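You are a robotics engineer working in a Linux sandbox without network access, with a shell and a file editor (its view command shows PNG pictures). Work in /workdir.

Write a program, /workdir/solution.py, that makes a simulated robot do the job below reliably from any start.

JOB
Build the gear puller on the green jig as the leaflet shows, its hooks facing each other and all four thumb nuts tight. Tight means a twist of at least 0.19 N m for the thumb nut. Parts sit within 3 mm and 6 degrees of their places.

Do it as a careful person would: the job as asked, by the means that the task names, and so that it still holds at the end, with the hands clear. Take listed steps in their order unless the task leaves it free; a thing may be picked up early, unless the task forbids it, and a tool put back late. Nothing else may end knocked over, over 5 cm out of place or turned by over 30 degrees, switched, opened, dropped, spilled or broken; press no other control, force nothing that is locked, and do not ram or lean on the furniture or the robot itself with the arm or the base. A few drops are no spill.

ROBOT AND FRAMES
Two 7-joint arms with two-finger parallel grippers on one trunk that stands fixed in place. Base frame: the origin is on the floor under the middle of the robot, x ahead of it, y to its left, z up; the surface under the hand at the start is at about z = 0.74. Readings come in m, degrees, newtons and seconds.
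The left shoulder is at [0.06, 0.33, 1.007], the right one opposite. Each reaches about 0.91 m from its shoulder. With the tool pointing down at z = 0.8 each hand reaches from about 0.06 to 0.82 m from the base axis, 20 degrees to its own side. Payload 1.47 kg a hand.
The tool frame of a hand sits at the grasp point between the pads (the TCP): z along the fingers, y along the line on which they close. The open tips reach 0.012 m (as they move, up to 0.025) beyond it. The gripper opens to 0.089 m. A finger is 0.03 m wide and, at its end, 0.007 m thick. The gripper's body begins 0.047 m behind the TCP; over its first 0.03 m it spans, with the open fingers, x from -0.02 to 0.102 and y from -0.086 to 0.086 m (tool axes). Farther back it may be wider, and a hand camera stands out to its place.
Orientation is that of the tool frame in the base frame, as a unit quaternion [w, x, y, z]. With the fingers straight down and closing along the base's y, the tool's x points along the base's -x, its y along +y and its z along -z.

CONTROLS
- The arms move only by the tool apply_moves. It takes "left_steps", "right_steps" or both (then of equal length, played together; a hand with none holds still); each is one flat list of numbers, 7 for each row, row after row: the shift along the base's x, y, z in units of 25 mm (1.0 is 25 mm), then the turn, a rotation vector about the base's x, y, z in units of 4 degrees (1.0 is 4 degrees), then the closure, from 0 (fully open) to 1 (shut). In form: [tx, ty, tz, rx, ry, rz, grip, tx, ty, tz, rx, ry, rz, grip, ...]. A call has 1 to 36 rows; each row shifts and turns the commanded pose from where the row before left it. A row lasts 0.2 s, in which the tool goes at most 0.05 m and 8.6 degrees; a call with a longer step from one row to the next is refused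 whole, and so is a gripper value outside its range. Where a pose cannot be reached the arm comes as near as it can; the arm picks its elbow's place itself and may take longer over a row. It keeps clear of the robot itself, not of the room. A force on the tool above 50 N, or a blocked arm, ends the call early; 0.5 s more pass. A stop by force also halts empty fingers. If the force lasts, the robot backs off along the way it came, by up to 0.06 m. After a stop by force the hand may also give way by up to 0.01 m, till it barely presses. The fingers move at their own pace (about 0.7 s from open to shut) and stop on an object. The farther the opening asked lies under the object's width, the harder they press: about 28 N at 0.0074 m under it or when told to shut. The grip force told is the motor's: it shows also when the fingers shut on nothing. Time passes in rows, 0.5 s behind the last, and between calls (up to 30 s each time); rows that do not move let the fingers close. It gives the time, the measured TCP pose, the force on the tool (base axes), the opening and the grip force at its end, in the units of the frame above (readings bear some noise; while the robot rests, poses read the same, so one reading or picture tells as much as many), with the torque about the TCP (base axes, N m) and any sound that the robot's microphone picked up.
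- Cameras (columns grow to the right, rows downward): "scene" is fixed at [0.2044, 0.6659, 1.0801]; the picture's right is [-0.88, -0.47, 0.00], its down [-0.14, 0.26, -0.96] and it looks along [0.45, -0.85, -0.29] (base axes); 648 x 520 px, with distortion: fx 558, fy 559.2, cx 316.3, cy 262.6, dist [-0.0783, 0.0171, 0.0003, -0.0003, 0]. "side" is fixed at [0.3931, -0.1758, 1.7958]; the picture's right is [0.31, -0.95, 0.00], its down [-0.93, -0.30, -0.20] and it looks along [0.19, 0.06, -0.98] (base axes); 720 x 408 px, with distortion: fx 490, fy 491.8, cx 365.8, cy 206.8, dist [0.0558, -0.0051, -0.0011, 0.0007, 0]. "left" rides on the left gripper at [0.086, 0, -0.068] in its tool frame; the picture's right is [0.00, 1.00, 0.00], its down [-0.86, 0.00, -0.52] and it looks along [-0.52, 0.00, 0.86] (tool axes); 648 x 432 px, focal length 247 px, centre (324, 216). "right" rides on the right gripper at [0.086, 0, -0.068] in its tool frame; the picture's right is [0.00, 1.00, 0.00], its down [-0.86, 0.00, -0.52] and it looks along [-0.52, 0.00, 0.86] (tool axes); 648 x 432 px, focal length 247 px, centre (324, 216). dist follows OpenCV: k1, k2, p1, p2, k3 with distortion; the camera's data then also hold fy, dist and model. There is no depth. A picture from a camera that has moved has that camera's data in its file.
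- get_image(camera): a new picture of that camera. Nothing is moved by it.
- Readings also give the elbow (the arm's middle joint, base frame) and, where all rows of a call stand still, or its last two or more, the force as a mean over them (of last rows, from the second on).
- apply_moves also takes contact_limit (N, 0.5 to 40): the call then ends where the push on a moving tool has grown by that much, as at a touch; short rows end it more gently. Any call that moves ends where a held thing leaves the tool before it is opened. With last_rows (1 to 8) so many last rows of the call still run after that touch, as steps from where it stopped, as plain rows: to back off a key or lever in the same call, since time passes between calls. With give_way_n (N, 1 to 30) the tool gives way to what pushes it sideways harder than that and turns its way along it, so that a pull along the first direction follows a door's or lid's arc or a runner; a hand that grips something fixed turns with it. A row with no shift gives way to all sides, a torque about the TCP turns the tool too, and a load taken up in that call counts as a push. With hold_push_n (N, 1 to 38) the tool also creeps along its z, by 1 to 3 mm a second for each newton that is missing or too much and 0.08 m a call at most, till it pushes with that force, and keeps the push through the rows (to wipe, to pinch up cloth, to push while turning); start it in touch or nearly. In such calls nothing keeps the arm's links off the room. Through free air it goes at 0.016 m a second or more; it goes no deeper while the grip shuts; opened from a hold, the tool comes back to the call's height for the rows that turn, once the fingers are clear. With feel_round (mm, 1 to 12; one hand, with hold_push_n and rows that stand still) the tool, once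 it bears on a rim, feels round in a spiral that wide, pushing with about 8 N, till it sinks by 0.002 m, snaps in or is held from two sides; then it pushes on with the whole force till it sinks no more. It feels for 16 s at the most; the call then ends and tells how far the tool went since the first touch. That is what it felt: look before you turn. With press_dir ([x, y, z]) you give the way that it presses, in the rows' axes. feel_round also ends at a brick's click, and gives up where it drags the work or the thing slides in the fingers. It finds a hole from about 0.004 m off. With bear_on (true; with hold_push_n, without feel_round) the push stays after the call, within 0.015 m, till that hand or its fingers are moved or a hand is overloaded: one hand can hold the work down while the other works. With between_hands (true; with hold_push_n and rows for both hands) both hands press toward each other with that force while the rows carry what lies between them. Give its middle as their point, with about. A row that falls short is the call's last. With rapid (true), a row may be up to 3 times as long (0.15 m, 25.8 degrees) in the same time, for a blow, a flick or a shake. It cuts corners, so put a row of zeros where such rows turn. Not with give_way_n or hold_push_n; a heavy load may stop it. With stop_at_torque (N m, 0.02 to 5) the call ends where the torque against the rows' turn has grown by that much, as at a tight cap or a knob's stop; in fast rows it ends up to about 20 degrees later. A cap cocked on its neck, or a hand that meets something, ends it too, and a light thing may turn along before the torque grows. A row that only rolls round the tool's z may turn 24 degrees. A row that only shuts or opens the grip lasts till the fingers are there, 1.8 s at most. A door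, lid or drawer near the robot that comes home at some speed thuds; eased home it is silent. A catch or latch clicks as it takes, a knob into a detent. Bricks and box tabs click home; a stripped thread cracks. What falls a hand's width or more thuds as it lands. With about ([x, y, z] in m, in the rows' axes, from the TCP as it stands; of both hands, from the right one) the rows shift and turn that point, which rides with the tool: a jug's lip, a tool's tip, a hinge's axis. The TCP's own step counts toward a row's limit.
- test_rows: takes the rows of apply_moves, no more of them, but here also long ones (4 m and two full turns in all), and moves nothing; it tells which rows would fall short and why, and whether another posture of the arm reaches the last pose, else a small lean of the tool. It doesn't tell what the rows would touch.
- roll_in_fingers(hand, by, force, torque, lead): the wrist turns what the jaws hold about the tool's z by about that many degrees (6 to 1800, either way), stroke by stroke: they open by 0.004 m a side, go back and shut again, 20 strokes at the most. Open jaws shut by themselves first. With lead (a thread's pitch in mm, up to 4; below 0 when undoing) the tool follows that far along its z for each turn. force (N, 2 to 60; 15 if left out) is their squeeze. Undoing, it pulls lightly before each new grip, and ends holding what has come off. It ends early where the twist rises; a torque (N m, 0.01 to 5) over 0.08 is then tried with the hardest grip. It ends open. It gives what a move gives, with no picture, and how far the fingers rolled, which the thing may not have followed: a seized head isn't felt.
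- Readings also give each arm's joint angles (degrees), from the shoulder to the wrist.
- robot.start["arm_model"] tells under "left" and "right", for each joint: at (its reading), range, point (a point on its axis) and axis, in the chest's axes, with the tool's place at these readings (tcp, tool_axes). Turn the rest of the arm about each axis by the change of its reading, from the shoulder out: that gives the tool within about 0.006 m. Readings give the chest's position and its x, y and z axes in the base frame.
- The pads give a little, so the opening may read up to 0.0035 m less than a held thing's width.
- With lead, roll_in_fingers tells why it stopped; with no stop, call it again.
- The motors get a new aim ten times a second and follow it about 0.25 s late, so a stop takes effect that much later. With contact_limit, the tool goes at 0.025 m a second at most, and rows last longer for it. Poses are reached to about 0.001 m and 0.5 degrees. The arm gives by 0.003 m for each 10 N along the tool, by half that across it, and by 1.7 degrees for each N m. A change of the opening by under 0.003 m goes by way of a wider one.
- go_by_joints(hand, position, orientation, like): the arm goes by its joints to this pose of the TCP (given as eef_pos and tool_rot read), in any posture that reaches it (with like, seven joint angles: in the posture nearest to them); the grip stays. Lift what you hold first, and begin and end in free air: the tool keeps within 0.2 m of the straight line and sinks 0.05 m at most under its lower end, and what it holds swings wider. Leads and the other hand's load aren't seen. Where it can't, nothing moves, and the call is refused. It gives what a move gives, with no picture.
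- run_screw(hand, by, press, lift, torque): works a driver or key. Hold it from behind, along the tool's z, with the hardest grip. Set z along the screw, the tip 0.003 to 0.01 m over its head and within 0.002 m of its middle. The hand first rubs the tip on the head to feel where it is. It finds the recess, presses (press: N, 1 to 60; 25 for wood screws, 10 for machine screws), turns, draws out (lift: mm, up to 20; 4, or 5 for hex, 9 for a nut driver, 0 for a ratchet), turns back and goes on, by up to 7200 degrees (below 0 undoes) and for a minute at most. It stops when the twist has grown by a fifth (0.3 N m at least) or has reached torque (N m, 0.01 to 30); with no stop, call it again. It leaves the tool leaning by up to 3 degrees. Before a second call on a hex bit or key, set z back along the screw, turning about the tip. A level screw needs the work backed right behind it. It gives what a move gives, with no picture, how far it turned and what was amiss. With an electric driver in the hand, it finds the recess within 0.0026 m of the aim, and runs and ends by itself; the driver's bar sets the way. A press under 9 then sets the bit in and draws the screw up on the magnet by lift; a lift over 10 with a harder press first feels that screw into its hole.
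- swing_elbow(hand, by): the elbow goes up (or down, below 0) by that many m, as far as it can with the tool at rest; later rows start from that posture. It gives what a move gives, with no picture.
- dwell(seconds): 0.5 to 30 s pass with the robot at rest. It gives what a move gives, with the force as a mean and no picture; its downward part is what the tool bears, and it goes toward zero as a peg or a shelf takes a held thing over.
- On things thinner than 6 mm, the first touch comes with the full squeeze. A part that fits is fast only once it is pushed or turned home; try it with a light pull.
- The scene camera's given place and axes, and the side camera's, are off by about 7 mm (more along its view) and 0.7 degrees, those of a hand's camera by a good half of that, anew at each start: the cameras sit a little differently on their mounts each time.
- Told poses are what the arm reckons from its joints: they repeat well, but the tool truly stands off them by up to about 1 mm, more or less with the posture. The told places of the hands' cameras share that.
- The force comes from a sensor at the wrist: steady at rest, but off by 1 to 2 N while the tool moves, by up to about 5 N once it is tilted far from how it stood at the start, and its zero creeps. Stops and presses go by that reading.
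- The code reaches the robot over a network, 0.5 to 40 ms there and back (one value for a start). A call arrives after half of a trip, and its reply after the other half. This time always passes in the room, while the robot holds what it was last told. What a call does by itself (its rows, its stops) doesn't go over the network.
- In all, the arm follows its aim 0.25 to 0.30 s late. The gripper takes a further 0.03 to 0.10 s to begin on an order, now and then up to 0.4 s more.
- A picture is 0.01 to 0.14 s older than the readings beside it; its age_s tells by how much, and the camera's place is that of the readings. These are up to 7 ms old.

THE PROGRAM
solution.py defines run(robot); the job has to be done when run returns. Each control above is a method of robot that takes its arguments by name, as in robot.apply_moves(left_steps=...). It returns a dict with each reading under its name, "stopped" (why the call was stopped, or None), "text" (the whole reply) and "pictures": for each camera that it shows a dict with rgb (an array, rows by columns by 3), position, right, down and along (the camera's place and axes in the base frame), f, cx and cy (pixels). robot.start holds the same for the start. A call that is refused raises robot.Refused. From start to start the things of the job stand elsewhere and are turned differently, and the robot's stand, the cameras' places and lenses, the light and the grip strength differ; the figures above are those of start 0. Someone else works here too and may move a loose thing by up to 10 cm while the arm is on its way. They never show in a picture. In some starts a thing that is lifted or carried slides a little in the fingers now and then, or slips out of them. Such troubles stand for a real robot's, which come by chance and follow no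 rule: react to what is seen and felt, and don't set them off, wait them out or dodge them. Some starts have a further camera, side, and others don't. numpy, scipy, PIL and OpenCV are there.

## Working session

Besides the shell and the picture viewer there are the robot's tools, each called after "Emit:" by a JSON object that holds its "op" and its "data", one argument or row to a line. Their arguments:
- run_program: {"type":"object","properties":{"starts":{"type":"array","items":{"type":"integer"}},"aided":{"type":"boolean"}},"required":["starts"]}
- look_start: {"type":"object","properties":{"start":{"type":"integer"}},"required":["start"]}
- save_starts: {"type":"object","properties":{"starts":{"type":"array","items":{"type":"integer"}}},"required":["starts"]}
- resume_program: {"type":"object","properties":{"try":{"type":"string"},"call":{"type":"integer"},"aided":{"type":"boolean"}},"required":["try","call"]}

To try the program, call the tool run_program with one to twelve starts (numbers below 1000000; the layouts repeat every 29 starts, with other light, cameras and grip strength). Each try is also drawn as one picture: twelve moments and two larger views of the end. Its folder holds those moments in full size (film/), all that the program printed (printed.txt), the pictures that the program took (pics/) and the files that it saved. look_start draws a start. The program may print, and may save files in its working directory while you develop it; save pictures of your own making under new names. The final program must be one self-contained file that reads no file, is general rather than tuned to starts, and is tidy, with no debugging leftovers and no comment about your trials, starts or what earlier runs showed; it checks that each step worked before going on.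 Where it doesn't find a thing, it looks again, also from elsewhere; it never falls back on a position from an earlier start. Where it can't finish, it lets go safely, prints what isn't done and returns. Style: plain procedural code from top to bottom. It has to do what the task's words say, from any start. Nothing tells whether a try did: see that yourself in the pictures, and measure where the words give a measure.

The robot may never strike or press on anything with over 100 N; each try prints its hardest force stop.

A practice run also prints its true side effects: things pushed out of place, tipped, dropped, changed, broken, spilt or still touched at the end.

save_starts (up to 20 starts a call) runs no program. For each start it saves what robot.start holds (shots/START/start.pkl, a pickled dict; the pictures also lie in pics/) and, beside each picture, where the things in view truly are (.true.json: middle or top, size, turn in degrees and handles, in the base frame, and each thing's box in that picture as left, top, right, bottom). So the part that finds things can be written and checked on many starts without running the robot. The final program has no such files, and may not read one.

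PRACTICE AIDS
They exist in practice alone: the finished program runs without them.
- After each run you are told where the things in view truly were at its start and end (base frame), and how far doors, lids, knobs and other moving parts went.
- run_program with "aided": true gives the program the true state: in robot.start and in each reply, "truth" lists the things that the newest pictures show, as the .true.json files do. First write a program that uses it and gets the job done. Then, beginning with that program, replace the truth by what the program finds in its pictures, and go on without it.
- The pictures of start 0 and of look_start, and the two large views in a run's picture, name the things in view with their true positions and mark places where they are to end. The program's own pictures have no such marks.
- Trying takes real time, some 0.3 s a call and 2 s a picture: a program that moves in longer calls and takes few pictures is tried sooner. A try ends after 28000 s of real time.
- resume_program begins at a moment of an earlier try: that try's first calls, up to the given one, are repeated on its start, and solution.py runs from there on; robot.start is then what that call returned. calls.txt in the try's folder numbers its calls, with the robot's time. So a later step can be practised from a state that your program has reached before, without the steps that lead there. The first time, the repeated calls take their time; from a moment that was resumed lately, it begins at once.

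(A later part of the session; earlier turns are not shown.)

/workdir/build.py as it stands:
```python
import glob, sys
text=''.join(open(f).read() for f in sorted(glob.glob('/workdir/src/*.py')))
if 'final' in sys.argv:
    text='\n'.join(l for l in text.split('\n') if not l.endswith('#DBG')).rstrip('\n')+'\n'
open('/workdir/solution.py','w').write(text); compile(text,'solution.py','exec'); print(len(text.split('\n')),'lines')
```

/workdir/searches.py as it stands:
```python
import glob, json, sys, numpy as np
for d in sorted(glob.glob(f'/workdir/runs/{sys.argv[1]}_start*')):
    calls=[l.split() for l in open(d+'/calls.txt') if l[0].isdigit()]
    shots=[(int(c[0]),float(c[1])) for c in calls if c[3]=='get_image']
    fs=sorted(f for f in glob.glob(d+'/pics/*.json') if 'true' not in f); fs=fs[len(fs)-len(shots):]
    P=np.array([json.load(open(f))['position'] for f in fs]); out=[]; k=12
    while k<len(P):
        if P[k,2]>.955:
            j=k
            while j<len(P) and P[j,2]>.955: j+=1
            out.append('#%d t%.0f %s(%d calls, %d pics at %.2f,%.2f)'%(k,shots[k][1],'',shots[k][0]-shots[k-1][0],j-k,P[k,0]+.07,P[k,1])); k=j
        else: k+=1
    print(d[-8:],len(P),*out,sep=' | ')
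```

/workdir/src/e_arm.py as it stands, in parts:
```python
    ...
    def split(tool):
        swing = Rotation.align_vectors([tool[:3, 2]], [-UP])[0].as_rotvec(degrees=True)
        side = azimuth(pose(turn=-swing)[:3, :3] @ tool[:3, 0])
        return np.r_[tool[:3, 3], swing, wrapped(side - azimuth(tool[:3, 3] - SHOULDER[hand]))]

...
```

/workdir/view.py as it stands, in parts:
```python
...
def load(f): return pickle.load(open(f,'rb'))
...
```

Emit:
{"op": "run_program", "data": {
  "starts": [148,149,150,151,152,153,154,155,156,157,158,159]
}}

```text
start 148: the program ran to its end; ended at 1060 s after 593 calls; force stops 0; side effects: none; picture: runs/031_start148/film.png
truly, at the start (base frame, m): puller bolt middle [0.588, -0.173, 0.76], turned 165.0 degrees; puller bolt middle [0.698, -0.175, 0.76], turned 171.0 degrees; puller bolt middle [0.711, 0.256, 0.76], turned -51.0 degrees; puller bolt middle [0.887, 0.228, 0.76], turned 94.0 degrees; link strap middle [0.485, 0.243, 0.757], turned -102.0 degrees; link strap middle [0.535, 0.23, 0.757], turned -106.0 degrees; link strap middle [0.585, 0.218, 0.757], turned -101.0 degrees; link strap middle [0.636, 0.205, 0.757], turned -104.0 degrees; red puller yoke middle [0.764, 0.01, 0.748], turned -13.0 degrees; puller leg middle [0.707, -0.233, 0.748], turned 75.0 degrees; puller leg middle [0.664, -0.331, 0.748], turned -103.0 degrees; thumb nut middle [0.629, 0.046, 0.748], turned -72.0 degrees; thumb nut middle [0.754, -0.313, 0.748], turned 79.0 degrees; thumb nut middle [0.58, 0.057, 0.748], turned 96.0 degrees; thumb nut middle [0.74, -0.133, 0.748], turned -174.0 degrees; strap rest middle [0.56, 0.224, 0.747], turned -14.0 degrees
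truly, at the end (base frame, m): puller bolt middle [0.69, -0.097, 0.767], turned 142.0 degrees; puller bolt middle [0.64, -0.009, 0.767], turned -158.0 degrees; puller bolt middle [0.69, -0.033, 0.767], turned -99.0 degrees; puller bolt middle [0.64, -0.121, 0.767], turned 20.0 degrees; link strap middle [0.665, -0.109, 0.754], turned -155.0 degrees; link strap middle [0.666, -0.022, 0.754], turned 155.0 degrees; link strap middle [0.665, -0.022, 0.774], turned -25.0 degrees; link strap middle [0.666, -0.109, 0.774], turned -154.0 degrees; red puller yoke middle [0.689, -0.065, 0.764], turned -89.0 degrees; puller leg middle [0.596, -0.014, 0.764], turned 91.0 degrees; puller leg middle [0.597, -0.117, 0.764], turned -88.0 degrees; thumb nut middle [0.64, -0.121, 0.784], turned -163.0 degrees; thumb nut middle [0.69, -0.097, 0.784], turned 65.0 degrees; thumb nut middle [0.64, -0.009, 0.784], turned 69.0 degrees; thumb nut middle [0.69, -0.033, 0.784], turned 166.0 degrees; plumb bob middle [0.542, -0.657, 0.749], turned -86.0 degrees

start 149: the program ran to its end; ended at 1589 s after 1065 calls; force stops 0; side effects: none; picture: runs/031_start149/film.png
truly, at the start (base frame, m): puller bolt middle [0.456, 0.095, 0.76], turned -113.0 degrees; puller bolt middle [0.504, -0.164, 0.76], turned 147.0 degrees; puller bolt middle [0.722, -0.056, 0.76], turned -14.0 degrees; puller bolt middle [0.625, -0.176, 0.76], turned 178.0 degrees; link strap middle [0.529, 0.198, 0.757], turned -66.0 degrees; link strap middle [0.578, 0.217, 0.757], turned -70.0 degrees; link strap middle [0.626, 0.236, 0.757], turned -65.0 degrees; link strap middle [0.674, 0.255, 0.757], turned -68.0 degrees; red puller yoke middle [0.677, 0.062, 0.748], turned -115.0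 degrees; puller leg middle [0.705, -0.255, 0.748], turned 79.0 degrees; puller leg middle [0.575, -0.263, 0.748], turned -75.0 degrees; thumb nut middle [0.467, 0.026, 0.748], turned 32.0 degrees; thumb nut middle [0.836, -0.34, 0.748], turned 75.0 degrees; thumb nut middle [0.797, -0.136, 0.748], turned 51.0 degrees; thumb nut middle [0.666, -0.371, 0.748], turned 8.0 degrees; strap rest middle [0.602, 0.227, 0.747], turned 22.0 degrees
truly, at the end (base frame, m): puller bolt middle [0.64, -0.033, 0.767], turned -91.0 degrees; puller bolt middle [0.64, -0.097, 0.767], turned 151.0 degrees; puller bolt middle [0.59, -0.121, 0.767], turned -26.0 degrees; puller bolt middle [0.59, -0.009, 0.767], turned -150.0 degrees; link strap middle [0.616, -0.022, 0.754], turned -26.0 degrees; link strap middle [0.578, 0.217, 0.757], turned -70.0 degrees; link strap middle [0.615, -0.109, 0.754], turned 26.0 degrees; link strap middle [0.674, 0.255, 0.757], turned -68.0 degrees; red puller yoke middle [0.75, 0.016, 0.779], turned 9.0 degrees; puller leg middle [0.705, -0.255, 0.748], turned 79.0 degrees; puller leg middle [0.575, -0.263, 0.748], turned -75.0 degrees; thumb nut middle [0.467, 0.026, 0.748], turned 32.0 degrees; thumb nut middle [0.836, -0.34, 0.748], turned 75.0 degrees; thumb nut middle [0.797, -0.136, 0.748], turned 51.0 degrees; thumb nut middle [0.666, -0.371, 0.748], turned 8.0 degrees; plumb bob middle [0.492, -0.657, 0.749], turned -86.0 degrees
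Not done: these parts aren't in place: yoke, left leg, right leg, strap, strap, nut, nut, nut, nut

start 150: the program ran to its end; ended at 1290 s after 697 calls; force stops 0; side effects: none; picture: runs/031_start150/film.png
truly, at the start (base frame, m): puller bolt middle [0.693, 0.265, 0.76], turned 11.0 degrees; puller bolt middle [0.471, 0.057, 0.76], turned 14.0 degrees; puller bolt middle [0.789, 0.145, 0.76], turned 107.0 degrees; puller bolt middle [0.616, -0.118, 0.76], turned -4.0 degrees; link strap middle [0.476, 0.202, 0.757], turned -89.0 degrees; link strap middle [0.528, 0.202, 0.757], turned -93.0 degrees; link strap middle [0.58, 0.201, 0.757], turned -88.0 degrees; link strap middle [0.632, 0.2, 0.757], turned -91.0 degrees; red puller yoke middle [0.734, 0.025, 0.748], turned -154.0 degrees; puller leg middle [0.693, -0.186, 0.748], turned 95.0 degrees; puller leg middle [0.516, -0.308, 0.748], turned -127.0 degrees; thumb nut middle [0.649, -0.284, 0.748], turned 101.0 degrees; thumb nut middle [0.73, -0.106, 0.748], turned 86.0 degrees; thumb nut middle [0.758, -0.266, 0.748], turned 4.0 degrees; thumb nut middle [0.779, -0.126, 0.748], turned -68.0 degrees; strap rest middle [0.554, 0.201, 0.747], turned -1.0 degrees
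truly, at the end (base frame, m): puller bolt middle [0.59, 0.041, 0.767], turned -39.0 degrees; puller bolt middle [0.64, 0.017, 0.767], turned 22.0 degrees; puller bolt middle [0.59, -0.071, 0.767], turned 138.0 degrees; puller bolt middle [0.64, -0.047, 0.767], turned 22.0 degrees; link strap middle [0.615, 0.029, 0.754], turned -26.0 degrees; link strap middle [0.616, 0.029, 0.774], turned -26.0 degrees; link strap middle [0.615, -0.059, 0.754], turned 25.0 degrees; link strap middle [0.616, -0.059, 0.774], turned 25.0 degrees; red puller yoke middle [0.64, -0.015, 0.764], turned -89.0 degrees; puller leg middle [0.546, 0.036, 0.764], turned 91.0 degrees; puller leg middle [0.547, -0.067, 0.764], turned -89.0 degrees; thumb nut middle [0.64, -0.047, 0.784], turned 100.0 degrees; thumb nut middle [0.64, 0.017, 0.784], turned 74.0 degrees; thumb nut middle [0.59, 0.041, 0.784], turned 18.0 degrees; thumb nut middle [0.59, -0.071, 0.784], turned -116.0 degrees; plumb bob middle [0.492, -0.607, 0.749], turned -86.0 degrees

start 151: the program ran to its end; ended at 1028 s after 567 calls; force stops 0; side effects: none; picture: runs/031_start151/film.png
truly, at the start (base frame, m): puller bolt middle [0.739, 0.246, 0.76], turned -28.0 degrees; puller bolt middle [0.477, 0.066, 0.76], turned 92.0 degrees; puller bolt middle [0.428, -0.103, 0.76], turned 123.0 degrees; puller bolt middle [0.517, -0.256, 0.76], turned -21.0 degrees; link strap middle [0.634, 0.173, 0.757], turned -89.0 degrees; link strap middle [0.686, 0.172, 0.757], turned -93.0 degrees; link strap middle [0.738, 0.171, 0.757], turned -88.0 degrees; link strap middle [0.79, 0.171, 0.757], turned -91.0 degrees; red puller yoke middle [0.634, 0.028, 0.748], turned 36.0 degrees; puller leg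 middle [0.736, -0.248, 0.748], turned 93.0 degrees; puller leg middle [0.81, -0.342, 0.748], turned 162.0 degrees; thumb nut middle [0.763, -0.055, 0.748], turned -124.0 degrees; thumb nut middle [0.662, -0.363, 0.748], turned 49.0 degrees; thumb nut middle [0.793, -0.124, 0.748], turned 177.0 degrees; thumb nut middle [0.668, -0.456, 0.748], turned -145.0 degrees; longest screwdriver shank middle [0.73, 0.565, 0.814], turned -70.0 degrees
truly, at the end (base frame, m): puller bolt middle [0.64, -0.171, 0.767], turned -100.0 degrees; puller bolt middle [0.64, -0.059, 0.767], turned 21.0 degrees; puller bolt middle [0.69, -0.147, 0.767], turned 81.0 degrees; puller bolt middle [0.69, -0.083, 0.767], turned -38.0 degrees; link strap middle [0.666, -0.071, 0.754], turned -26.0 degrees; link strap middle [0.665, -0.071, 0.774], turned -25.0 degrees; link strap middle [0.666, -0.159, 0.754], turned -155.0 degrees; link strap middle [0.666, -0.159, 0.774], turned -154.0 degrees; red puller yoke middle [0.689, -0.115, 0.764], turned -90.0 degrees; puller leg middle [0.596, -0.063, 0.764], turned 90.0 degrees; puller leg middle [0.596, -0.167, 0.764], turned -89.0 degrees; thumb nut middle [0.64, -0.059, 0.784], turned -140.0 degrees; thumb nut middle [0.69, -0.147, 0.784], turned 30.0 degrees; thumb nut middle [0.64, -0.171, 0.784], turned 115.0 degrees; thumb nut middle [0.69, -0.083, 0.784], turned -145.0 degrees; brass ferrule middle [0.59, 0.35, 0.747], turned -90.0 degrees

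start 152: the program ran to its end; ended at 998 s after 538 calls; force stops 0; side effects: none; picture: runs/031_start152/film.png
truly, at the start (base frame, m): puller bolt middle [0.748, -0.104, 0.76], turned -152.0 degrees; puller bolt middle [0.783, 0.325, 0.76], turned 134.0 degrees; puller bolt middle [0.558, 0.421, 0.76], turned -35.0 degrees; puller bolt middle [0.679, -0.086, 0.76], turned -139.0 degrees; link strap middle [0.574, 0.339, 0.757], turned -95.0 degrees; link strap middle [0.625, 0.333, 0.757], turned -99.0 degrees; link strap middle [0.677, 0.326, 0.757], turned -94.0 degrees; link strap middle [0.728, 0.319, 0.757], turned -97.0 degrees; red puller yoke middle [0.662, 0.204, 0.748], turned -107.0 degrees; puller leg middle [0.713, -0.158, 0.748], turned 80.0 degrees; puller leg middle [0.682, -0.262, 0.748], turned -43.0 degrees; thumb nut middle [0.626, -0.093, 0.748], turned -41.0 degrees; thumb nut middle [0.454, -0.142, 0.748], turned 171.0 degrees; thumb nut middle [0.808, 0.032, 0.748], turned -44.0 degrees; thumb nut middle [0.8, -0.046, 0.748], turned 70.0 degrees; brass ferrule middle [0.59, 0.5, 0.747], turned -90.0 degrees
truly, at the end (base frame, m): puller bolt middle [0.64, 0.091, 0.767], turned -158.0 degrees; puller bolt middle [0.69, 0.003, 0.767], turned 81.0 degrees; puller bolt middle [0.69, 0.067, 0.767], turned -98.0 degrees; puller bolt middle [0.64, -0.021, 0.767], turned -161.0 degrees; link strap middle [0.665, -0.009, 0.754], turned -155.0 degrees; link strap middle [0.665, 0.079, 0.754], turned 154.0 degrees; link strap middle [0.665, -0.009, 0.774], turned -155.0 degrees; link strap middle [0.665, 0.079, 0.774], turned 153.0 degrees; red puller yoke middle [0.689, 0.035, 0.764], turned -90.0 degrees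; puller leg middle [0.596, 0.087, 0.764], turned 90.0 degrees; puller leg middle [0.596, -0.017, 0.764], turned -89.0 degrees; thumb nut middle [0.69, 0.067, 0.784], turned -73.0 degrees; thumb nut middle [0.69, 0.003, 0.784], turned 140.0 degrees; thumb nut middle [0.64, -0.021, 0.784], turned -66.0 degrees; thumb nut middle [0.64, 0.091, 0.784], turned 71.0 degrees; plumb bob middle [0.542, -0.557, 0.749], turned -86.0 degrees

start 153: the program ran to its end; ended at 983 s after 551 calls; force stops 0; side effects: none; picture: runs/031_start153/film.png
truly, at the start (base frame, m): puller bolt middle [0.434, -0.072, 0.76], turned 39.0 degrees; puller bolt middle [0.576, 0.102, 0.76], turned 46.0 degrees; puller bolt middle [0.396, 0.174, 0.76], turned -2.0 degrees; puller bolt middle [0.458, -0.134, 0.76], turned -81.0 degrees; link strap middle [0.642, 0.181, 0.757], turned -85.0 degrees; link strap middle [0.694, 0.183, 0.757], turned -89.0 degrees; link strap middle [0.746, 0.186, 0.757], turned -84.0 degrees; link strap middle [0.798, 0.189, 0.757], turned -87.0 degrees; red puller yoke middle [0.7, 0.056, 0.748], turned -99.0 degrees; puller leg middle [0.685, -0.28, 0.748], turned 69.0 degrees; puller leg middle [0.74, -0.123, 0.748], turned -68.0 degrees; thumb nut middle [0.625, -0.382, 0.748], turned 82.0 degrees; thumb nut middle [0.305, -0.148, 0.748], turned 97.0 degrees; thumb nut middle [0.487, 0.076, 0.748], turned -179.0 degrees; thumb nut middle [0.529, -0.375, 0.748], turned -152.0 degrees; brass ferrule middle [0.54, 0.4, 0.747], turned -90.0 degrees
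truly, at the end (base frame, m): puller bolt middle [0.59, -0.009, 0.767], turned 21.0 degrees; puller bolt middle [0.64, -0.033, 0.767], turned 23.0 degrees; puller bolt middle [0.64, -0.097, 0.767], turned -99.0 degrees; puller bolt middle [0.59, -0.121, 0.767], turned -100.0 degrees; link strap middle [0.615, -0.021, 0.754], turned -26.0 degrees; link strap middle [0.615, -0.021, 0.774], turned -25.0 degrees; link strap middle [0.614, -0.109, 0.754], turned 26.0 degrees; link strap middle [0.615, -0.109, 0.774], turned -154.0 degrees; red puller yoke middle [0.64, -0.065, 0.764], turned -90.0 degrees; puller leg middle [0.547, -0.015, 0.764], turned 91.0 degrees; puller leg middle [0.547, -0.117, 0.764], turned -89.0 degrees; thumb nut middle [0.64, -0.033, 0.784], turned 84.0 degrees; thumb nut middle [0.59, -0.121, 0.784], turned -87.0 degrees; thumb nut middle [0.59, -0.009, 0.784], turned 137.0 degrees; thumb nut middle [0.64, -0.097, 0.784], turned -171.0 degrees; brass ferrule middle [0.54, 0.4, 0.747], turned -90.0 degrees

start 154: the program ran to its end; ended at 1329 s after 727 calls; force stops 0; side effects: none; picture: runs/031_start154/film.png
truly, at the start (base frame, m): puller bolt middle [0.749, 0.081, 0.76], turned 147.0 degrees; puller bolt middle [0.703, -0.143, 0.76], turned 120.0 degrees; puller bolt middle [0.479, -0.062, 0.76], turned 28.0 degrees; puller bolt middle [0.372, 0.053, 0.76], turned -20.0 degrees; link strap middle [0.606, 0.22, 0.757], turned -89.0 degrees; link strap middle [0.658, 0.22, 0.757], turned -93.0 degrees; link strap middle [0.71, 0.219, 0.757], turned -88.0 degrees; link strap middle [0.762, 0.218, 0.757], turned -91.0 degrees; red puller yoke middle [0.644, 0.066, 0.748], turned -102.0 degrees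; puller leg middle [0.597, -0.172, 0.748], turned 83.0 degrees; puller leg middle [0.733, -0.237, 0.748], turned 1.0 degrees; thumb nut middle [0.64, -0.239, 0.748], turned 72.0 degrees; thumb nut middle [0.457, -0.351, 0.748], turned 13.0 degrees; thumb nut middle [0.471, -0.114, 0.748], turned -11.0 degrees; thumb nut middle [0.756, -0.04, 0.748], turned -128.0 degrees; brass ferrule middle [0.568, 0.345, 0.747], turned -90.0 degrees
truly, at the end (base frame, m): puller bolt middle [0.59, -0.121, 0.767], turned 138.0 degrees; puller bolt middle [0.59, -0.009, 0.767], turned 140.0 degrees; puller bolt middle [0.64, -0.097, 0.767], turned 82.0 degrees; puller bolt middle [0.64, -0.033, 0.767], turned -38.0 degrees; link strap middle [0.615, -0.021, 0.754], turned -25.0 degrees; link strap middle [0.616, -0.021, 0.774], turned -25.0 degrees; link strap middle [0.616, -0.108, 0.754], turned 25.0 degrees; link strap middle [0.616, -0.109, 0.774], turned 25.0 degrees; red puller yoke middle [0.639, -0.065, 0.764], turned -90.0 degrees; puller leg middle [0.547, -0.014, 0.764], turned 90.0 degrees; puller leg middle [0.546, -0.117, 0.764], turned -89.0 degrees; thumb nut middle [0.64, -0.033, 0.784], turned 53.0 degrees; thumb nut middle [0.64, -0.097, 0.784], turned -12.0 degrees; thumb nut middle [0.59, -0.009, 0.784], turned -15.0 degrees; thumb nut middle [0.59, -0.121, 0.784], turned 134.0 degrees; brass ferrule middle [0.54, 0.4, 0.747], turned -90.0 degrees

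start 155: the program ran to its end; ended at 1378 s after 758 calls; force stops 0; side effects: none; picture: runs/031_start155/film.png
truly, at the start (base frame, m): puller bolt middle [0.672, -0.115, 0.76], turned -161.0 degrees; puller bolt middle [0.737, 0.179, 0.76], turned 173.0 degrees; puller bolt middle [0.73, -0.174, 0.76], turned -27.0 degrees; puller bolt middle [0.773, -0.101, 0.76], turned -153.0 degrees; link strap middle [0.469, 0.265, 0.757], turned -117.0 degrees; link strap middle [0.515, 0.24, 0.757], turned -121.0 degrees; link strap middle [0.56, 0.215, 0.757], turned -116.0 degrees; link strap middle [0.606, 0.189, 0.757], turned -119.0 degrees; red puller yoke middle [0.677, 0.063, 0.748], turned -58.0 degrees; puller leg middle [0.649, -0.185, 0.748], turned 108.0 degrees; puller leg middle [0.769, -0.366, 0.748], turned -96.0 degrees; thumb nut middle [0.427, -0.19, 0.748], turned -57.0 degrees; thumb nut middle [0.647, -0.278, 0.748], turned -162.0 degrees; thumb nut middle [0.677, -0.341, 0.748], turned -113.0 degrees; thumb nut middle [0.579, -0.262, 0.748], turned 89.0 degrees; strap rest middle [0.538, 0.227, 0.747], turned -29.0 degrees
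truly, at the end (base frame, m): puller bolt middle [0.64, -0.097, 0.767], turned -158.0 degrees; puller bolt middle [0.64, -0.033, 0.767], turned 142.0 degrees; puller bolt middle [0.59, -0.009, 0.767], turned 21.0 degrees; puller bolt middle [0.59, -0.121, 0.767], turned 138.0 degrees; link strap middle [0.615, -0.109, 0.754], turned -155.0 degrees; link strap middle [0.615, -0.021, 0.754], turned 155.0 degrees; link strap middle [0.615, -0.109, 0.774], turned 25.0 degrees; link strap middle [0.615, -0.021, 0.774], turned 154.0 degrees; red puller yoke middle [0.639, -0.065, 0.764], turned -89.0 degrees; puller leg middle [0.547, -0.014, 0.764], turned 91.0 degrees; puller leg middle [0.547, -0.117, 0.764], turned -88.0 degrees; thumb nut middle [0.59, -0.009, 0.784], turned -76.0 degrees; thumb nut middle [0.64, -0.097, 0.784], turned -177.0 degrees; thumb nut middle [0.64, -0.033, 0.784], turned -113.0 degrees; thumb nut middle [0.59, -0.121, 0.784], turned 49.0 degrees; plumb bob middle [0.492, -0.657, 0.749], turned -86.0 degrees

start 156: the program ran to its end; ended at 1181 s after 677 calls; force stops 0; side effects: none; picture: runs/031_start156/film.png
truly, at the start (base frame, m): puller bolt middle [0.473, 0.073, 0.76], turned 121.0 degrees; puller bolt middle [0.611, 0.2, 0.76], turned 35.0 degrees; puller bolt middle [0.482, -0.071, 0.76], turned 88.0 degrees; puller bolt middle [0.79, -0.04, 0.76], turned 126.0 degrees; link strap middle [0.527, 0.302, 0.757], turned -79.0 degrees; link strap middle [0.579, 0.311, 0.757], turned -83.0 degrees; link strap middle [0.63, 0.319, 0.757], turned -78.0 degrees; link strap middle [0.681, 0.328, 0.757], turned -81.0 degrees; red puller yoke middle [0.708, 0.129, 0.748], turned -84.0 degrees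; puller leg middle [0.649, -0.152, 0.748], turned 85.0 degrees; puller leg middle [0.514, -0.258, 0.748], turned -70.0 degrees; thumb nut middle [0.424, 0.093, 0.747], turned -49.0 degrees; thumb nut middle [0.691, -0.037, 0.748], turned -125.0 degrees; thumb nut middle [0.758, -0.222, 0.748], turned 88.0 degrees; thumb nut middle [0.701, 0.017, 0.748], turned 112.0 degrees; strap rest middle [0.604, 0.315, 0.747], turned 9.0 degrees
truly, at the end (base frame, m): puller bolt middle [0.64, -0.047, 0.767], turned 82.0 degrees; puller bolt middle [0.64, 0.017, 0.767], turned 24.0 degrees; puller bolt middle [0.59, 0.041, 0.767], turned 82.0 degrees; puller bolt middle [0.59, -0.071, 0.767], turned 141.0 degrees; link strap middle [0.616, -0.059, 0.754], turned 27.0 degrees; link strap middle [0.615, -0.059, 0.774], turned 26.0 degrees; link strap middle [0.615, 0.029, 0.754], turned -25.0 degrees; link strap middle [0.616, 0.03, 0.774], turned -26.0 degrees; red puller yoke middle [0.639, -0.014, 0.764], turned -91.0 degrees; puller leg middle [0.548, 0.036, 0.764], turned 91.0 degrees; puller leg middle [0.547, -0.067, 0.764], turned -89.0 degrees; thumb nut middle [0.64, 0.017, 0.784], turned -78.0 degrees; thumb nut middle [0.59, 0.041, 0.784], turned -171.0 degrees; thumb nut middle [0.59, -0.071, 0.784], turned 134.0 degrees; thumb nut middle [0.64, -0.047, 0.784], turned 68.0 degrees; plumb bob middle [0.492, -0.607, 0.749], turned -86.0 degrees

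start 157: the program ran to its end; ended at 899 s after 502 calls; force stops 0; side effects: none; picture: runs/031_start157/film.png
truly, at the start (base frame, m): puller bolt middle [0.454, -0.083, 0.76], turned -46.0 degrees; puller bolt middle [0.58, 0.165, 0.76], turned 85.0 degrees; puller bolt middle [0.666, 0.195, 0.76], turned -33.0 degrees; puller bolt middle [0.592, 0.076, 0.76], turned -47.0 degrees; link strap middle [0.545, 0.312, 0.757], turned -83.0 degrees; link strap middle [0.596, 0.317, 0.757], turned -87.0 degrees; link strap middle [0.648, 0.321, 0.757], turned -82.0 degrees; link strap middle [0.7, 0.326, 0.757], turned -85.0 degrees; red puller yoke middle [0.718, 0.083, 0.748], turned 170.0 degrees; puller leg middle [0.651, -0.114, 0.748], turned 94.0 degrees; puller leg middle [0.707, -0.223, 0.748], turned -77.0 degrees; thumb nut middle [0.548, -0.299, 0.748], turned 158.0 degrees; thumb nut middle [0.535, -0.118, 0.748], turned 70.0 degrees; thumb nut middle [0.394, -0.02, 0.748], turned -14.0 degrees; thumb nut middle [0.802, -0.327, 0.748], turned 83.0 degrees; strap rest middle [0.622, 0.319, 0.747], turned 5.0 degrees
truly, at the end (base frame, m): puller bolt middle [0.59, 0.041, 0.767], turned -39.0 degrees; puller bolt middle [0.64, 0.017, 0.767], turned 82.0 degrees; puller bolt middle [0.59, -0.071, 0.767], turned -39.0 degrees; puller bolt middle [0.64, -0.047, 0.767], turned -39.0 degrees; link strap middle [0.615, 0.029, 0.754], turned -26.0 degrees; link strap middle [0.615, -0.058, 0.774], turned 25.0 degrees; link strap middle [0.615, -0.059, 0.754], turned 25.0 degrees; link strap middle [0.615, 0.03, 0.774], turned -26.0 degrees; red puller yoke middle [0.639, -0.014, 0.764], turned -89.0 degrees; puller leg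 middle [0.547, 0.036, 0.764], turned 90.0 degrees; puller leg middle [0.546, -0.067, 0.764], turned -89.0 degrees; thumb nut middle [0.64, -0.047, 0.784], turned 155.0 degrees; thumb nut middle [0.64, 0.017, 0.784], turned 96.0 degrees; thumb nut middle [0.59, 0.041, 0.784], turned -59.0 degrees; thumb nut middle [0.59, -0.071, 0.784], turned 70.0 degrees; plumb bob middle [0.492, -0.607, 0.749], turned -86.0 degrees

start 158: the program ran to its end; ended at 888 s after 502 calls; force stops 0; side effects: none; picture: runs/031_start158/film.png
truly, at the start (base frame, m): puller bolt middle [0.48, 0.237, 0.76], turned 112.0 degrees; puller bolt middle [0.489, 0.191, 0.76], turned -42.0 degrees; puller bolt middle [0.391, -0.186, 0.76], turned -44.0 degrees; puller bolt middle [0.76, -0.142, 0.76], turned -77.0 degrees; link strap middle [0.606, 0.118, 0.757], turned -87.0 degrees; link strap middle [0.658, 0.119, 0.757], turned -91.0 degrees; link strap middle [0.71, 0.119, 0.757], turned -86.0 degrees; link strap middle [0.762, 0.12, 0.757], turned -89.0 degrees; red puller yoke middle [0.621, -0.02, 0.748], turned -106.0 degrees; puller leg middle [0.73, -0.335, 0.748], turned 106.0 degrees; puller leg middle [0.715, -0.233, 0.748], turned -25.0 degrees; thumb nut middle [0.576, -0.384, 0.748], turned 111.0 degrees; thumb nut middle [0.634, -0.34, 0.748], turned 39.0 degrees; thumb nut middle [0.439, -0.256, 0.748], turned 161.0 degrees; thumb nut middle [0.688, -0.454, 0.748], turned 53.0 degrees; brass ferrule middle [0.568, 0.245, 0.747], turned -90.0 degrees
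truly, at the end (base frame, m): puller bolt middle [0.64, -0.133, 0.767], turned 82.0 degrees; puller bolt middle [0.59, -0.109, 0.767], turned -39.0 degrees; puller bolt middle [0.59, -0.221, 0.767], turned -159.0 degrees; link strap middle [0.616, -0.121, 0.754], turned 154.0 degrees; link strap middle [0.616, -0.12, 0.774], turned -26.0 degrees; link strap middle [0.616, -0.208, 0.754], turned -154.0 degrees; link strap middle [0.615, -0.208, 0.774], turned -155.0 degrees; red puller yoke middle [0.639, -0.164, 0.764], turned -89.0 degrees; puller leg middle [0.547, -0.114, 0.764], turned 90.0 degrees; puller leg middle [0.547, -0.217, 0.764], turned -88.0 degrees; thumb nut middle [0.59, -0.109, 0.784], turned 114.0 degrees; thumb nut middle [0.64, -0.133, 0.784], turned 26.0 degrees; thumb nut middle [0.64, -0.197, 0.784], turned 132.0 degrees; thumb nut middle [0.59, -0.221, 0.784], turned 67.0 degrees; longest screwdriver shank middle [0.68, 0.515, 0.814], turned -70.0 degrees; brass ferrule middle [0.54, 0.3, 0.747], turned -90.0 degrees

start 159: the program ran to its end; ended at 998 s after 539 calls; force stops 0; side effects: none; picture: runs/031_start159/film.png
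truly, at the start (base frame, m): puller bolt middle [0.728, 0.283, 0.76], turned -145.0 degrees; puller bolt middle [0.864, 0.371, 0.76], turned 123.0 degrees; puller bolt middle [0.657, 0.128, 0.76], turned -121.0 degrees; puller bolt middle [0.781, 0.057, 0.76], turned 37.0 degrees; link strap middle [0.624, 0.202, 0.757], turned -95.0 degrees; link strap middle [0.676, 0.196, 0.757], turned -99.0 degrees; link strap middle [0.727, 0.189, 0.757], turned -94.0 degrees; link strap middle [0.779, 0.182, 0.757], turned -97.0 degrees; red puller yoke middle [0.464, 0.212, 0.748], turned 149.0 degrees; puller leg middle [0.736, -0.177, 0.748], turned 113.0 degrees; puller leg middle [0.738, -0.084, 0.748], turned 124.0 degrees; thumb nut middle [0.494, 0.017, 0.748], turned -15.0 degrees; thumb nut middle [0.737, -0.246, 0.748], turned -86.0 degrees; thumb nut middle [0.425, -0.055, 0.748], turned 27.0 degrees; thumb nut middle [0.547, -0.125, 0.748], turned 133.0 degrees; strap rest middle [0.702, 0.192, 0.747], turned -7.0 degrees
truly, at the end (base frame, m): puller bolt middle [0.69, 0.067, 0.767], turned -158.0 degrees; puller bolt middle [0.64, -0.021, 0.767], turned 79.0 degrees; puller bolt middle [0.69, 0.003, 0.767], turned -159.0 degrees; puller bolt middle [0.64, 0.091, 0.767], turned 22.0 degrees; link strap middle [0.665, 0.079, 0.754], turned -26.0 degrees; link strap middle [0.665, 0.079, 0.774], turned -26.0 degrees; link strap middle [0.666, -0.009, 0.754], turned 25.0 degrees; link strap middle [0.665, -0.008, 0.774], turned -155.0 degrees; red puller yoke middle [0.689, 0.035, 0.764], turned -90.0 degrees; puller leg middle [0.597, 0.086, 0.764], turned 90.0 degrees; puller leg middle [0.597, -0.017, 0.764], turned -89.0 degrees; thumb nut middle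 [0.69, 0.067, 0.784], turned -17.0 degrees; thumb nut middle [0.64, -0.021, 0.784], turned -92.0 degrees; thumb nut middle [0.64, 0.091, 0.784], turned 29.0 degrees; thumb nut middle [0.69, 0.003, 0.784], turned 120.0 degrees; plumb bob middle [0.542, -0.557, 0.749], turned -86.0 degrees
```

```bash
cd /workdir; python3 searches.py 031 | cut -c1-420; ls runs/031_start149/pics/*.png | sed -n 30,50p | xargs -n1 basename | tr '\n' ' '
```

```text
start148 | 76 | #35 t315 (12 calls, 3 pics at 0.64,-0.09) | #43 t378 (3 calls, 3 pics at 0.66,-0.33) | #50 t450 (14 calls, 3 pics at 0.64,0.21) | #58 t550 (14 calls, 3 pics at 0.49,0.07)
start149 | 282 | #18 t133 (4 calls, 33 pics at 0.58,-0.06) | #52 t366 (4 calls, 5 pics at 0.57,0.22) | #69 t448 (3 calls, 213 pics at 0.53,-0.01)
start150 | 64 | #15 t117 (5 calls, 3 pics at 0.58,-0.01) | #21 t148 (4 calls, 3 pics at 0.58,-0.02)
start151 | 62
start152 | 59
start153 | 59
start154 | 68 | #18 t148 (5 calls, 3 pics at 0.57,-0.07) | #55 t673 (3 calls, 3 pics at 0.49,-0.35)
start155 | 73 | #18 t131 (4 calls, 3 pics at 0.57,-0.06) | #47 t409 (13 calls, 3 pics at 0.56,0.21) | #60 t907 (11 calls, 3 pics at 0.49,-0.19) | #64 t930 (10 calls, 3 pics at 0.49,-0.19)
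start156 | 75 | #18 t152 (5 calls, 3 pics at 0.58,-0.01) | #24 t183 (4 calls, 3 pics at 0.58,-0.01) | #31 t255 (14 calls, 3 pics at 0.56,0.21) | #55 t516 (14 calls, 3 pics at 0.59,0.19)
start157 | 61 | #18 t131 (5 calls, 3 pics at 0.58,-0.01)
start158 | 64 | #58 t774 (4 calls, 3 pics at 0.69,-0.46)
start159 | 66 | #18 t130 (4 calls, 3 pics at 0.62,0.04) | #51 t464 (4 calls, 3 pics at 0.49,0.02)
1024_right.png 1029_left.png 102_right.png 1032_left.png 1035_left.png 1039_left.png 1043_left.png 1047_left.png 1051_right.png 1054_right.png 1058_right.png 105_right.png 1061_right.png 1065_right.png 1068_right.png 1072_right.png 1075_right.png 1080_right.png 1084_right.png 1087_right.png 1091_left.png 
```

View /workdir/runs/031_start149/film.png

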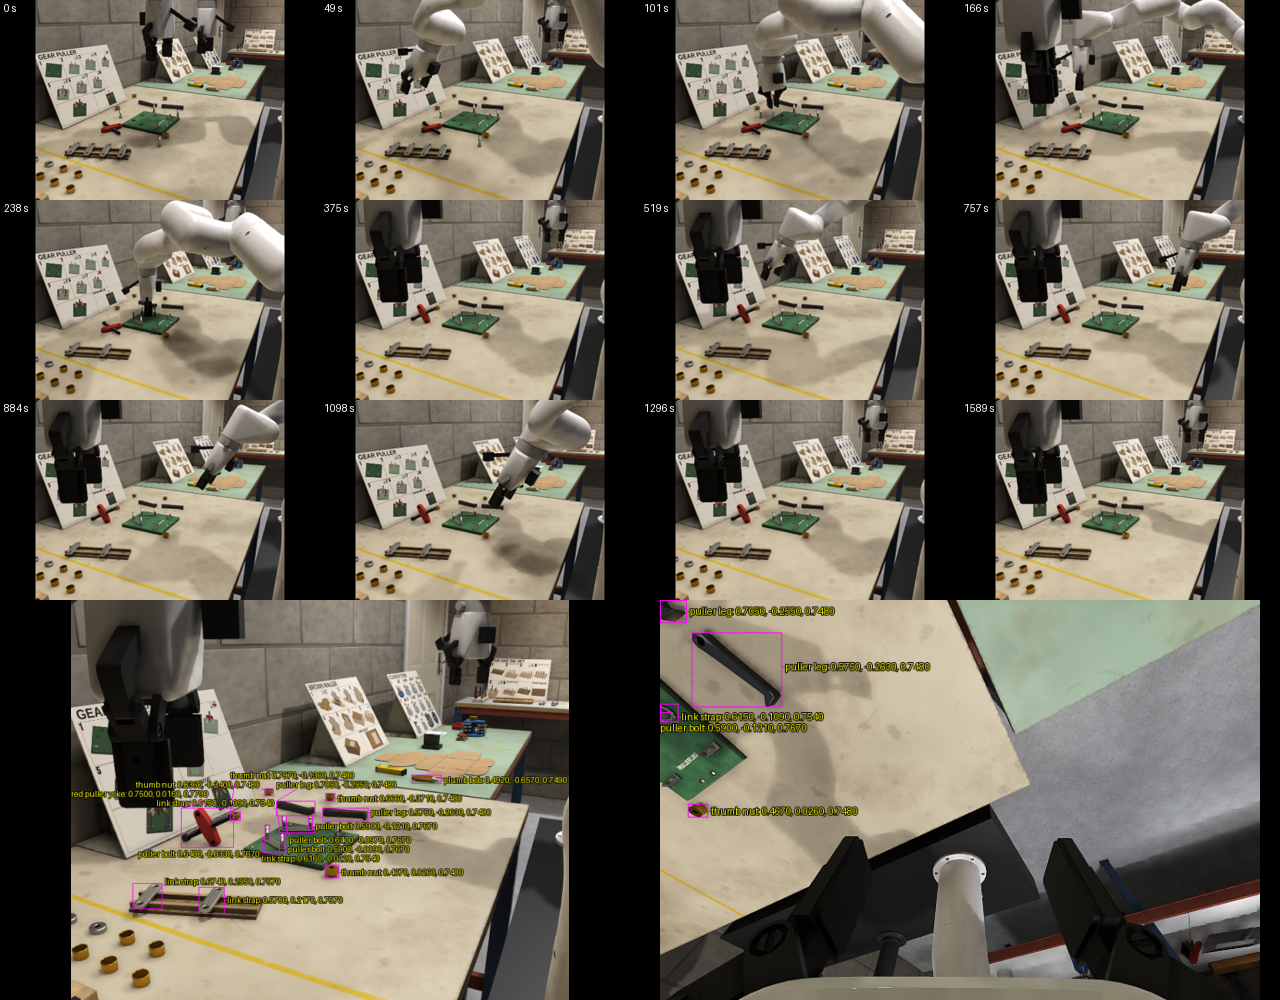

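```bash
cd /workdir && python3 - <<'EOF'
import glob, cv2, json, numpy as np, os
d='runs/031_start149'
calls=[l.split() for l in open(d+'/calls.txt') if l[0].isdigit()]
shots=[(int(c[0]),float(c[1])) for c in calls if c[3]=='get_image']
fs=sorted(glob.glob(d+'/pics/*.png'),key=lambda f:int(os.path.basename(f).split('_')[0])); fs=fs[len(fs)-len(shots):]
for k in range(26,44): print(k,shots[k],os.path.basename(fs[k]),json.load(open(fs[k][:-3]+'json'))['position'])
k0=next(k for k in range(len(shots)) if shots[k][1]>255)
tiles=[]
for k in range(k0,k0+9):
    im=cv2.resize(cv2.imread(fs[k]),(486,324),interpolation=cv2.INTER_AREA); cv2.putText(im,f'{k} t{shots[k][1]}',(5,20),0,.6,(0,255,255),2); tiles.append(im)
cv2.imwrite('pics/m.png',np.vstack([np.hstack(tiles[i:i+3]) for i in range(0,9,3)]))
EOF
cat replay.py mkresume.py | head -90
```

```text
26 (115, 181.7) 138_right.png [0.6622, -0.0903, 0.91]
27 (119, 192.6) 143_left.png [0.5645, 0.1164, 0.8888]
28 (127, 204.2) 152_left.png [0.6954, -0.0604, 0.8879]
29 (132, 213.8) 158_left.png [0.6939, -0.0607, 0.8853]
30 (135, 218.1) 161_left.png [0.6634, 0.1564, 0.8886]
31 (143, 230.8) 170_left.png [0.6941, -0.0716, 0.8878]
32 (148, 240.3) 176_left.png [0.6932, -0.0716, 0.885]
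33 (151, 244.6) 179_left.png [0.7841, 0.0126, 0.8875]
34 (164, 268.3) 194_right.png [0.4603, -0.0066, 0.9709]
35 (168, 275.8) 198_right.png [0.5605, 0.0537, 0.97]
36 (172, 279.4) 202_right.png [0.5605, -0.065, 0.9705]
37 (175, 283.8) 206_right.png [0.4216, 0.0642, 0.9696]
38 (179, 290.8) 210_right.png [0.4208, -0.075, 0.9701]
39 (183, 298.0) 215_right.png [0.5099, -0.0051, 0.9697]
40 (186, 300.7) 218_right.png [0.6301, -0.0054, 0.9702]
41 (190, 310.5) 222_right.png [0.4214, -0.3302, 1.0203]
42 (193, 314.0) 226_right.png [0.5806, -0.33, 1.0209]
43 (196, 316.9) 229_right.png [0.7413, -0.3305, 1.0208]
# replay.py : job state at a line of a log
exec(open('off.py').read())
import re
def parse_pose(s):
    m=re.search(r'\(([-\d.]+) ([-\d.]+) ([-\d.]+) y([-\d.]+) t([-\d.]+),([-\d.]+)\)',s); x,y,z,w,a,b=map(float,m.groups())
    z=min(FLOORS,key=lambda f:abs(f-z*MM)) if min(abs(f-z*MM) for f in FLOORS)<.0002 else z*MM
    return pose((x*MM,y*MM,z),(-b,a,0))@flat(0,0,0,w)
def state_at(L,n,get):
    job={'jig':{'kind':'jig','pose':get.jig},'leaflet':get.leaflet,'fixtures':[],'seated':[],'loose':[],'mistakes':[],'reading':{'clock':0},'steps':leaflet_steps()}
    last=None
    for l in L[:n]:
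        w=l.split()
        if len(w)<4 or w[2]=='.': continue
        kind=next((k for k in sorted(LIES,key=len,reverse=True) if ' '.join(w[3:]).startswith(k)),None)
        if w[2]=='found':
            job['loose'].append({'kind':kind,'pose':parse_pose(l)})
            if not job['seated']: note_rest(job) if not job['fixtures'] or sum(p['kind']=='strap' for p in job['loose'])==4 else 0
        elif w[2]=='check':
            old=parse_pose(l.split(' was ')[1]); last=min(job['loose'],key=lambda p:length(p['pose'][:3,3]-old[:3,3]))
            if float(w[3+len(kind.split())])<(0.27 if family(kind)=='bolt' else .34): forget(job,last)
            else: last.update(kind=kind,pose=parse_pose(l))
        elif w[2]=='out': forget(job,last)
        elif w[2]=='GONE':
            old=parse_pose(l); forget(job,min(job['loose'],key=lambda p:length(p['pose'][:3,3]-old[:3,3])))
        elif w[2]=='PUT': pend={'kind':next(k for k in sorted(LIES,key=len,reverse=True) if ' '.join(w[4:]).startswith(k)),'pose':parse_pose(l)}; job['pend']=pend
        elif w[2]=='touch' and job.get('pend'): job['loose'].append(job.pop('pend'))
        elif w[2]=='LOST': job.pop('pend',None)
        elif w[2]=='SEAT': job['armed']=True
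        elif w[2]=='seated' and job.get('armed') and float(w[3+len(kind.split())])>.36:
            st=open_steps(job)[0]; job['armed']=False
            if st['kind']==kind: job['seated'].append({'kind':kind,'pose':get.jig@st['seat'],'step':st})
    return job
# mkresume.py RUN time nsteps : solution.py + practice prologue that restores the job's state from the log
exec(open('replay.py').read())
import subprocess, base64
r,t,n=sys.argv[1],float(sys.argv[2]),int(sys.argv[3]); L=open('runs/%s/log.txt'%r).read().split('\n')
i=next(i for i,l in enumerate(L) if re.match(r' *[\d.]+ #',l) and float(l.split()[0])>t)
get,_=load_run(r); job=state_at(L,i,get); job.pop('reading'); job['mount']={get(k)['hand']:get(k)['mount'] for k in (0,11)}
E=[]
for k in range(12):
    p=get(k); E.append({**{a:p[a] for a in ('tool','opening','f','centre','leaflet','mount')},'jpg':cv2.imencode('.jpg',p['rgb'],[1,92])[1].tobytes()})
job['steps']=job['steps'][:len(job['seated'])+n]
subprocess.run(['python3','build.py'])
open('solution.py','a').write('''
import base64
def take_stock(job):
    state,E=pickle.loads(base64.b64decode(%r))
    job.update(state)
    for p in E:
        p['rgb']=cv2.imdecode(np.frombuffer(p['jpg'],np.uint8),1); p['smooth']=cv2.GaussianBlur(p['rgb'].astype(np.float32),(0,0),.6); set_mount(p,p['mount'])
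    job['earlier']=E
    look_for(job,np.array(%s))
    return True
'''%(base64.b64encode(pickle.dumps((job,E))),sys.argv[4]))
```

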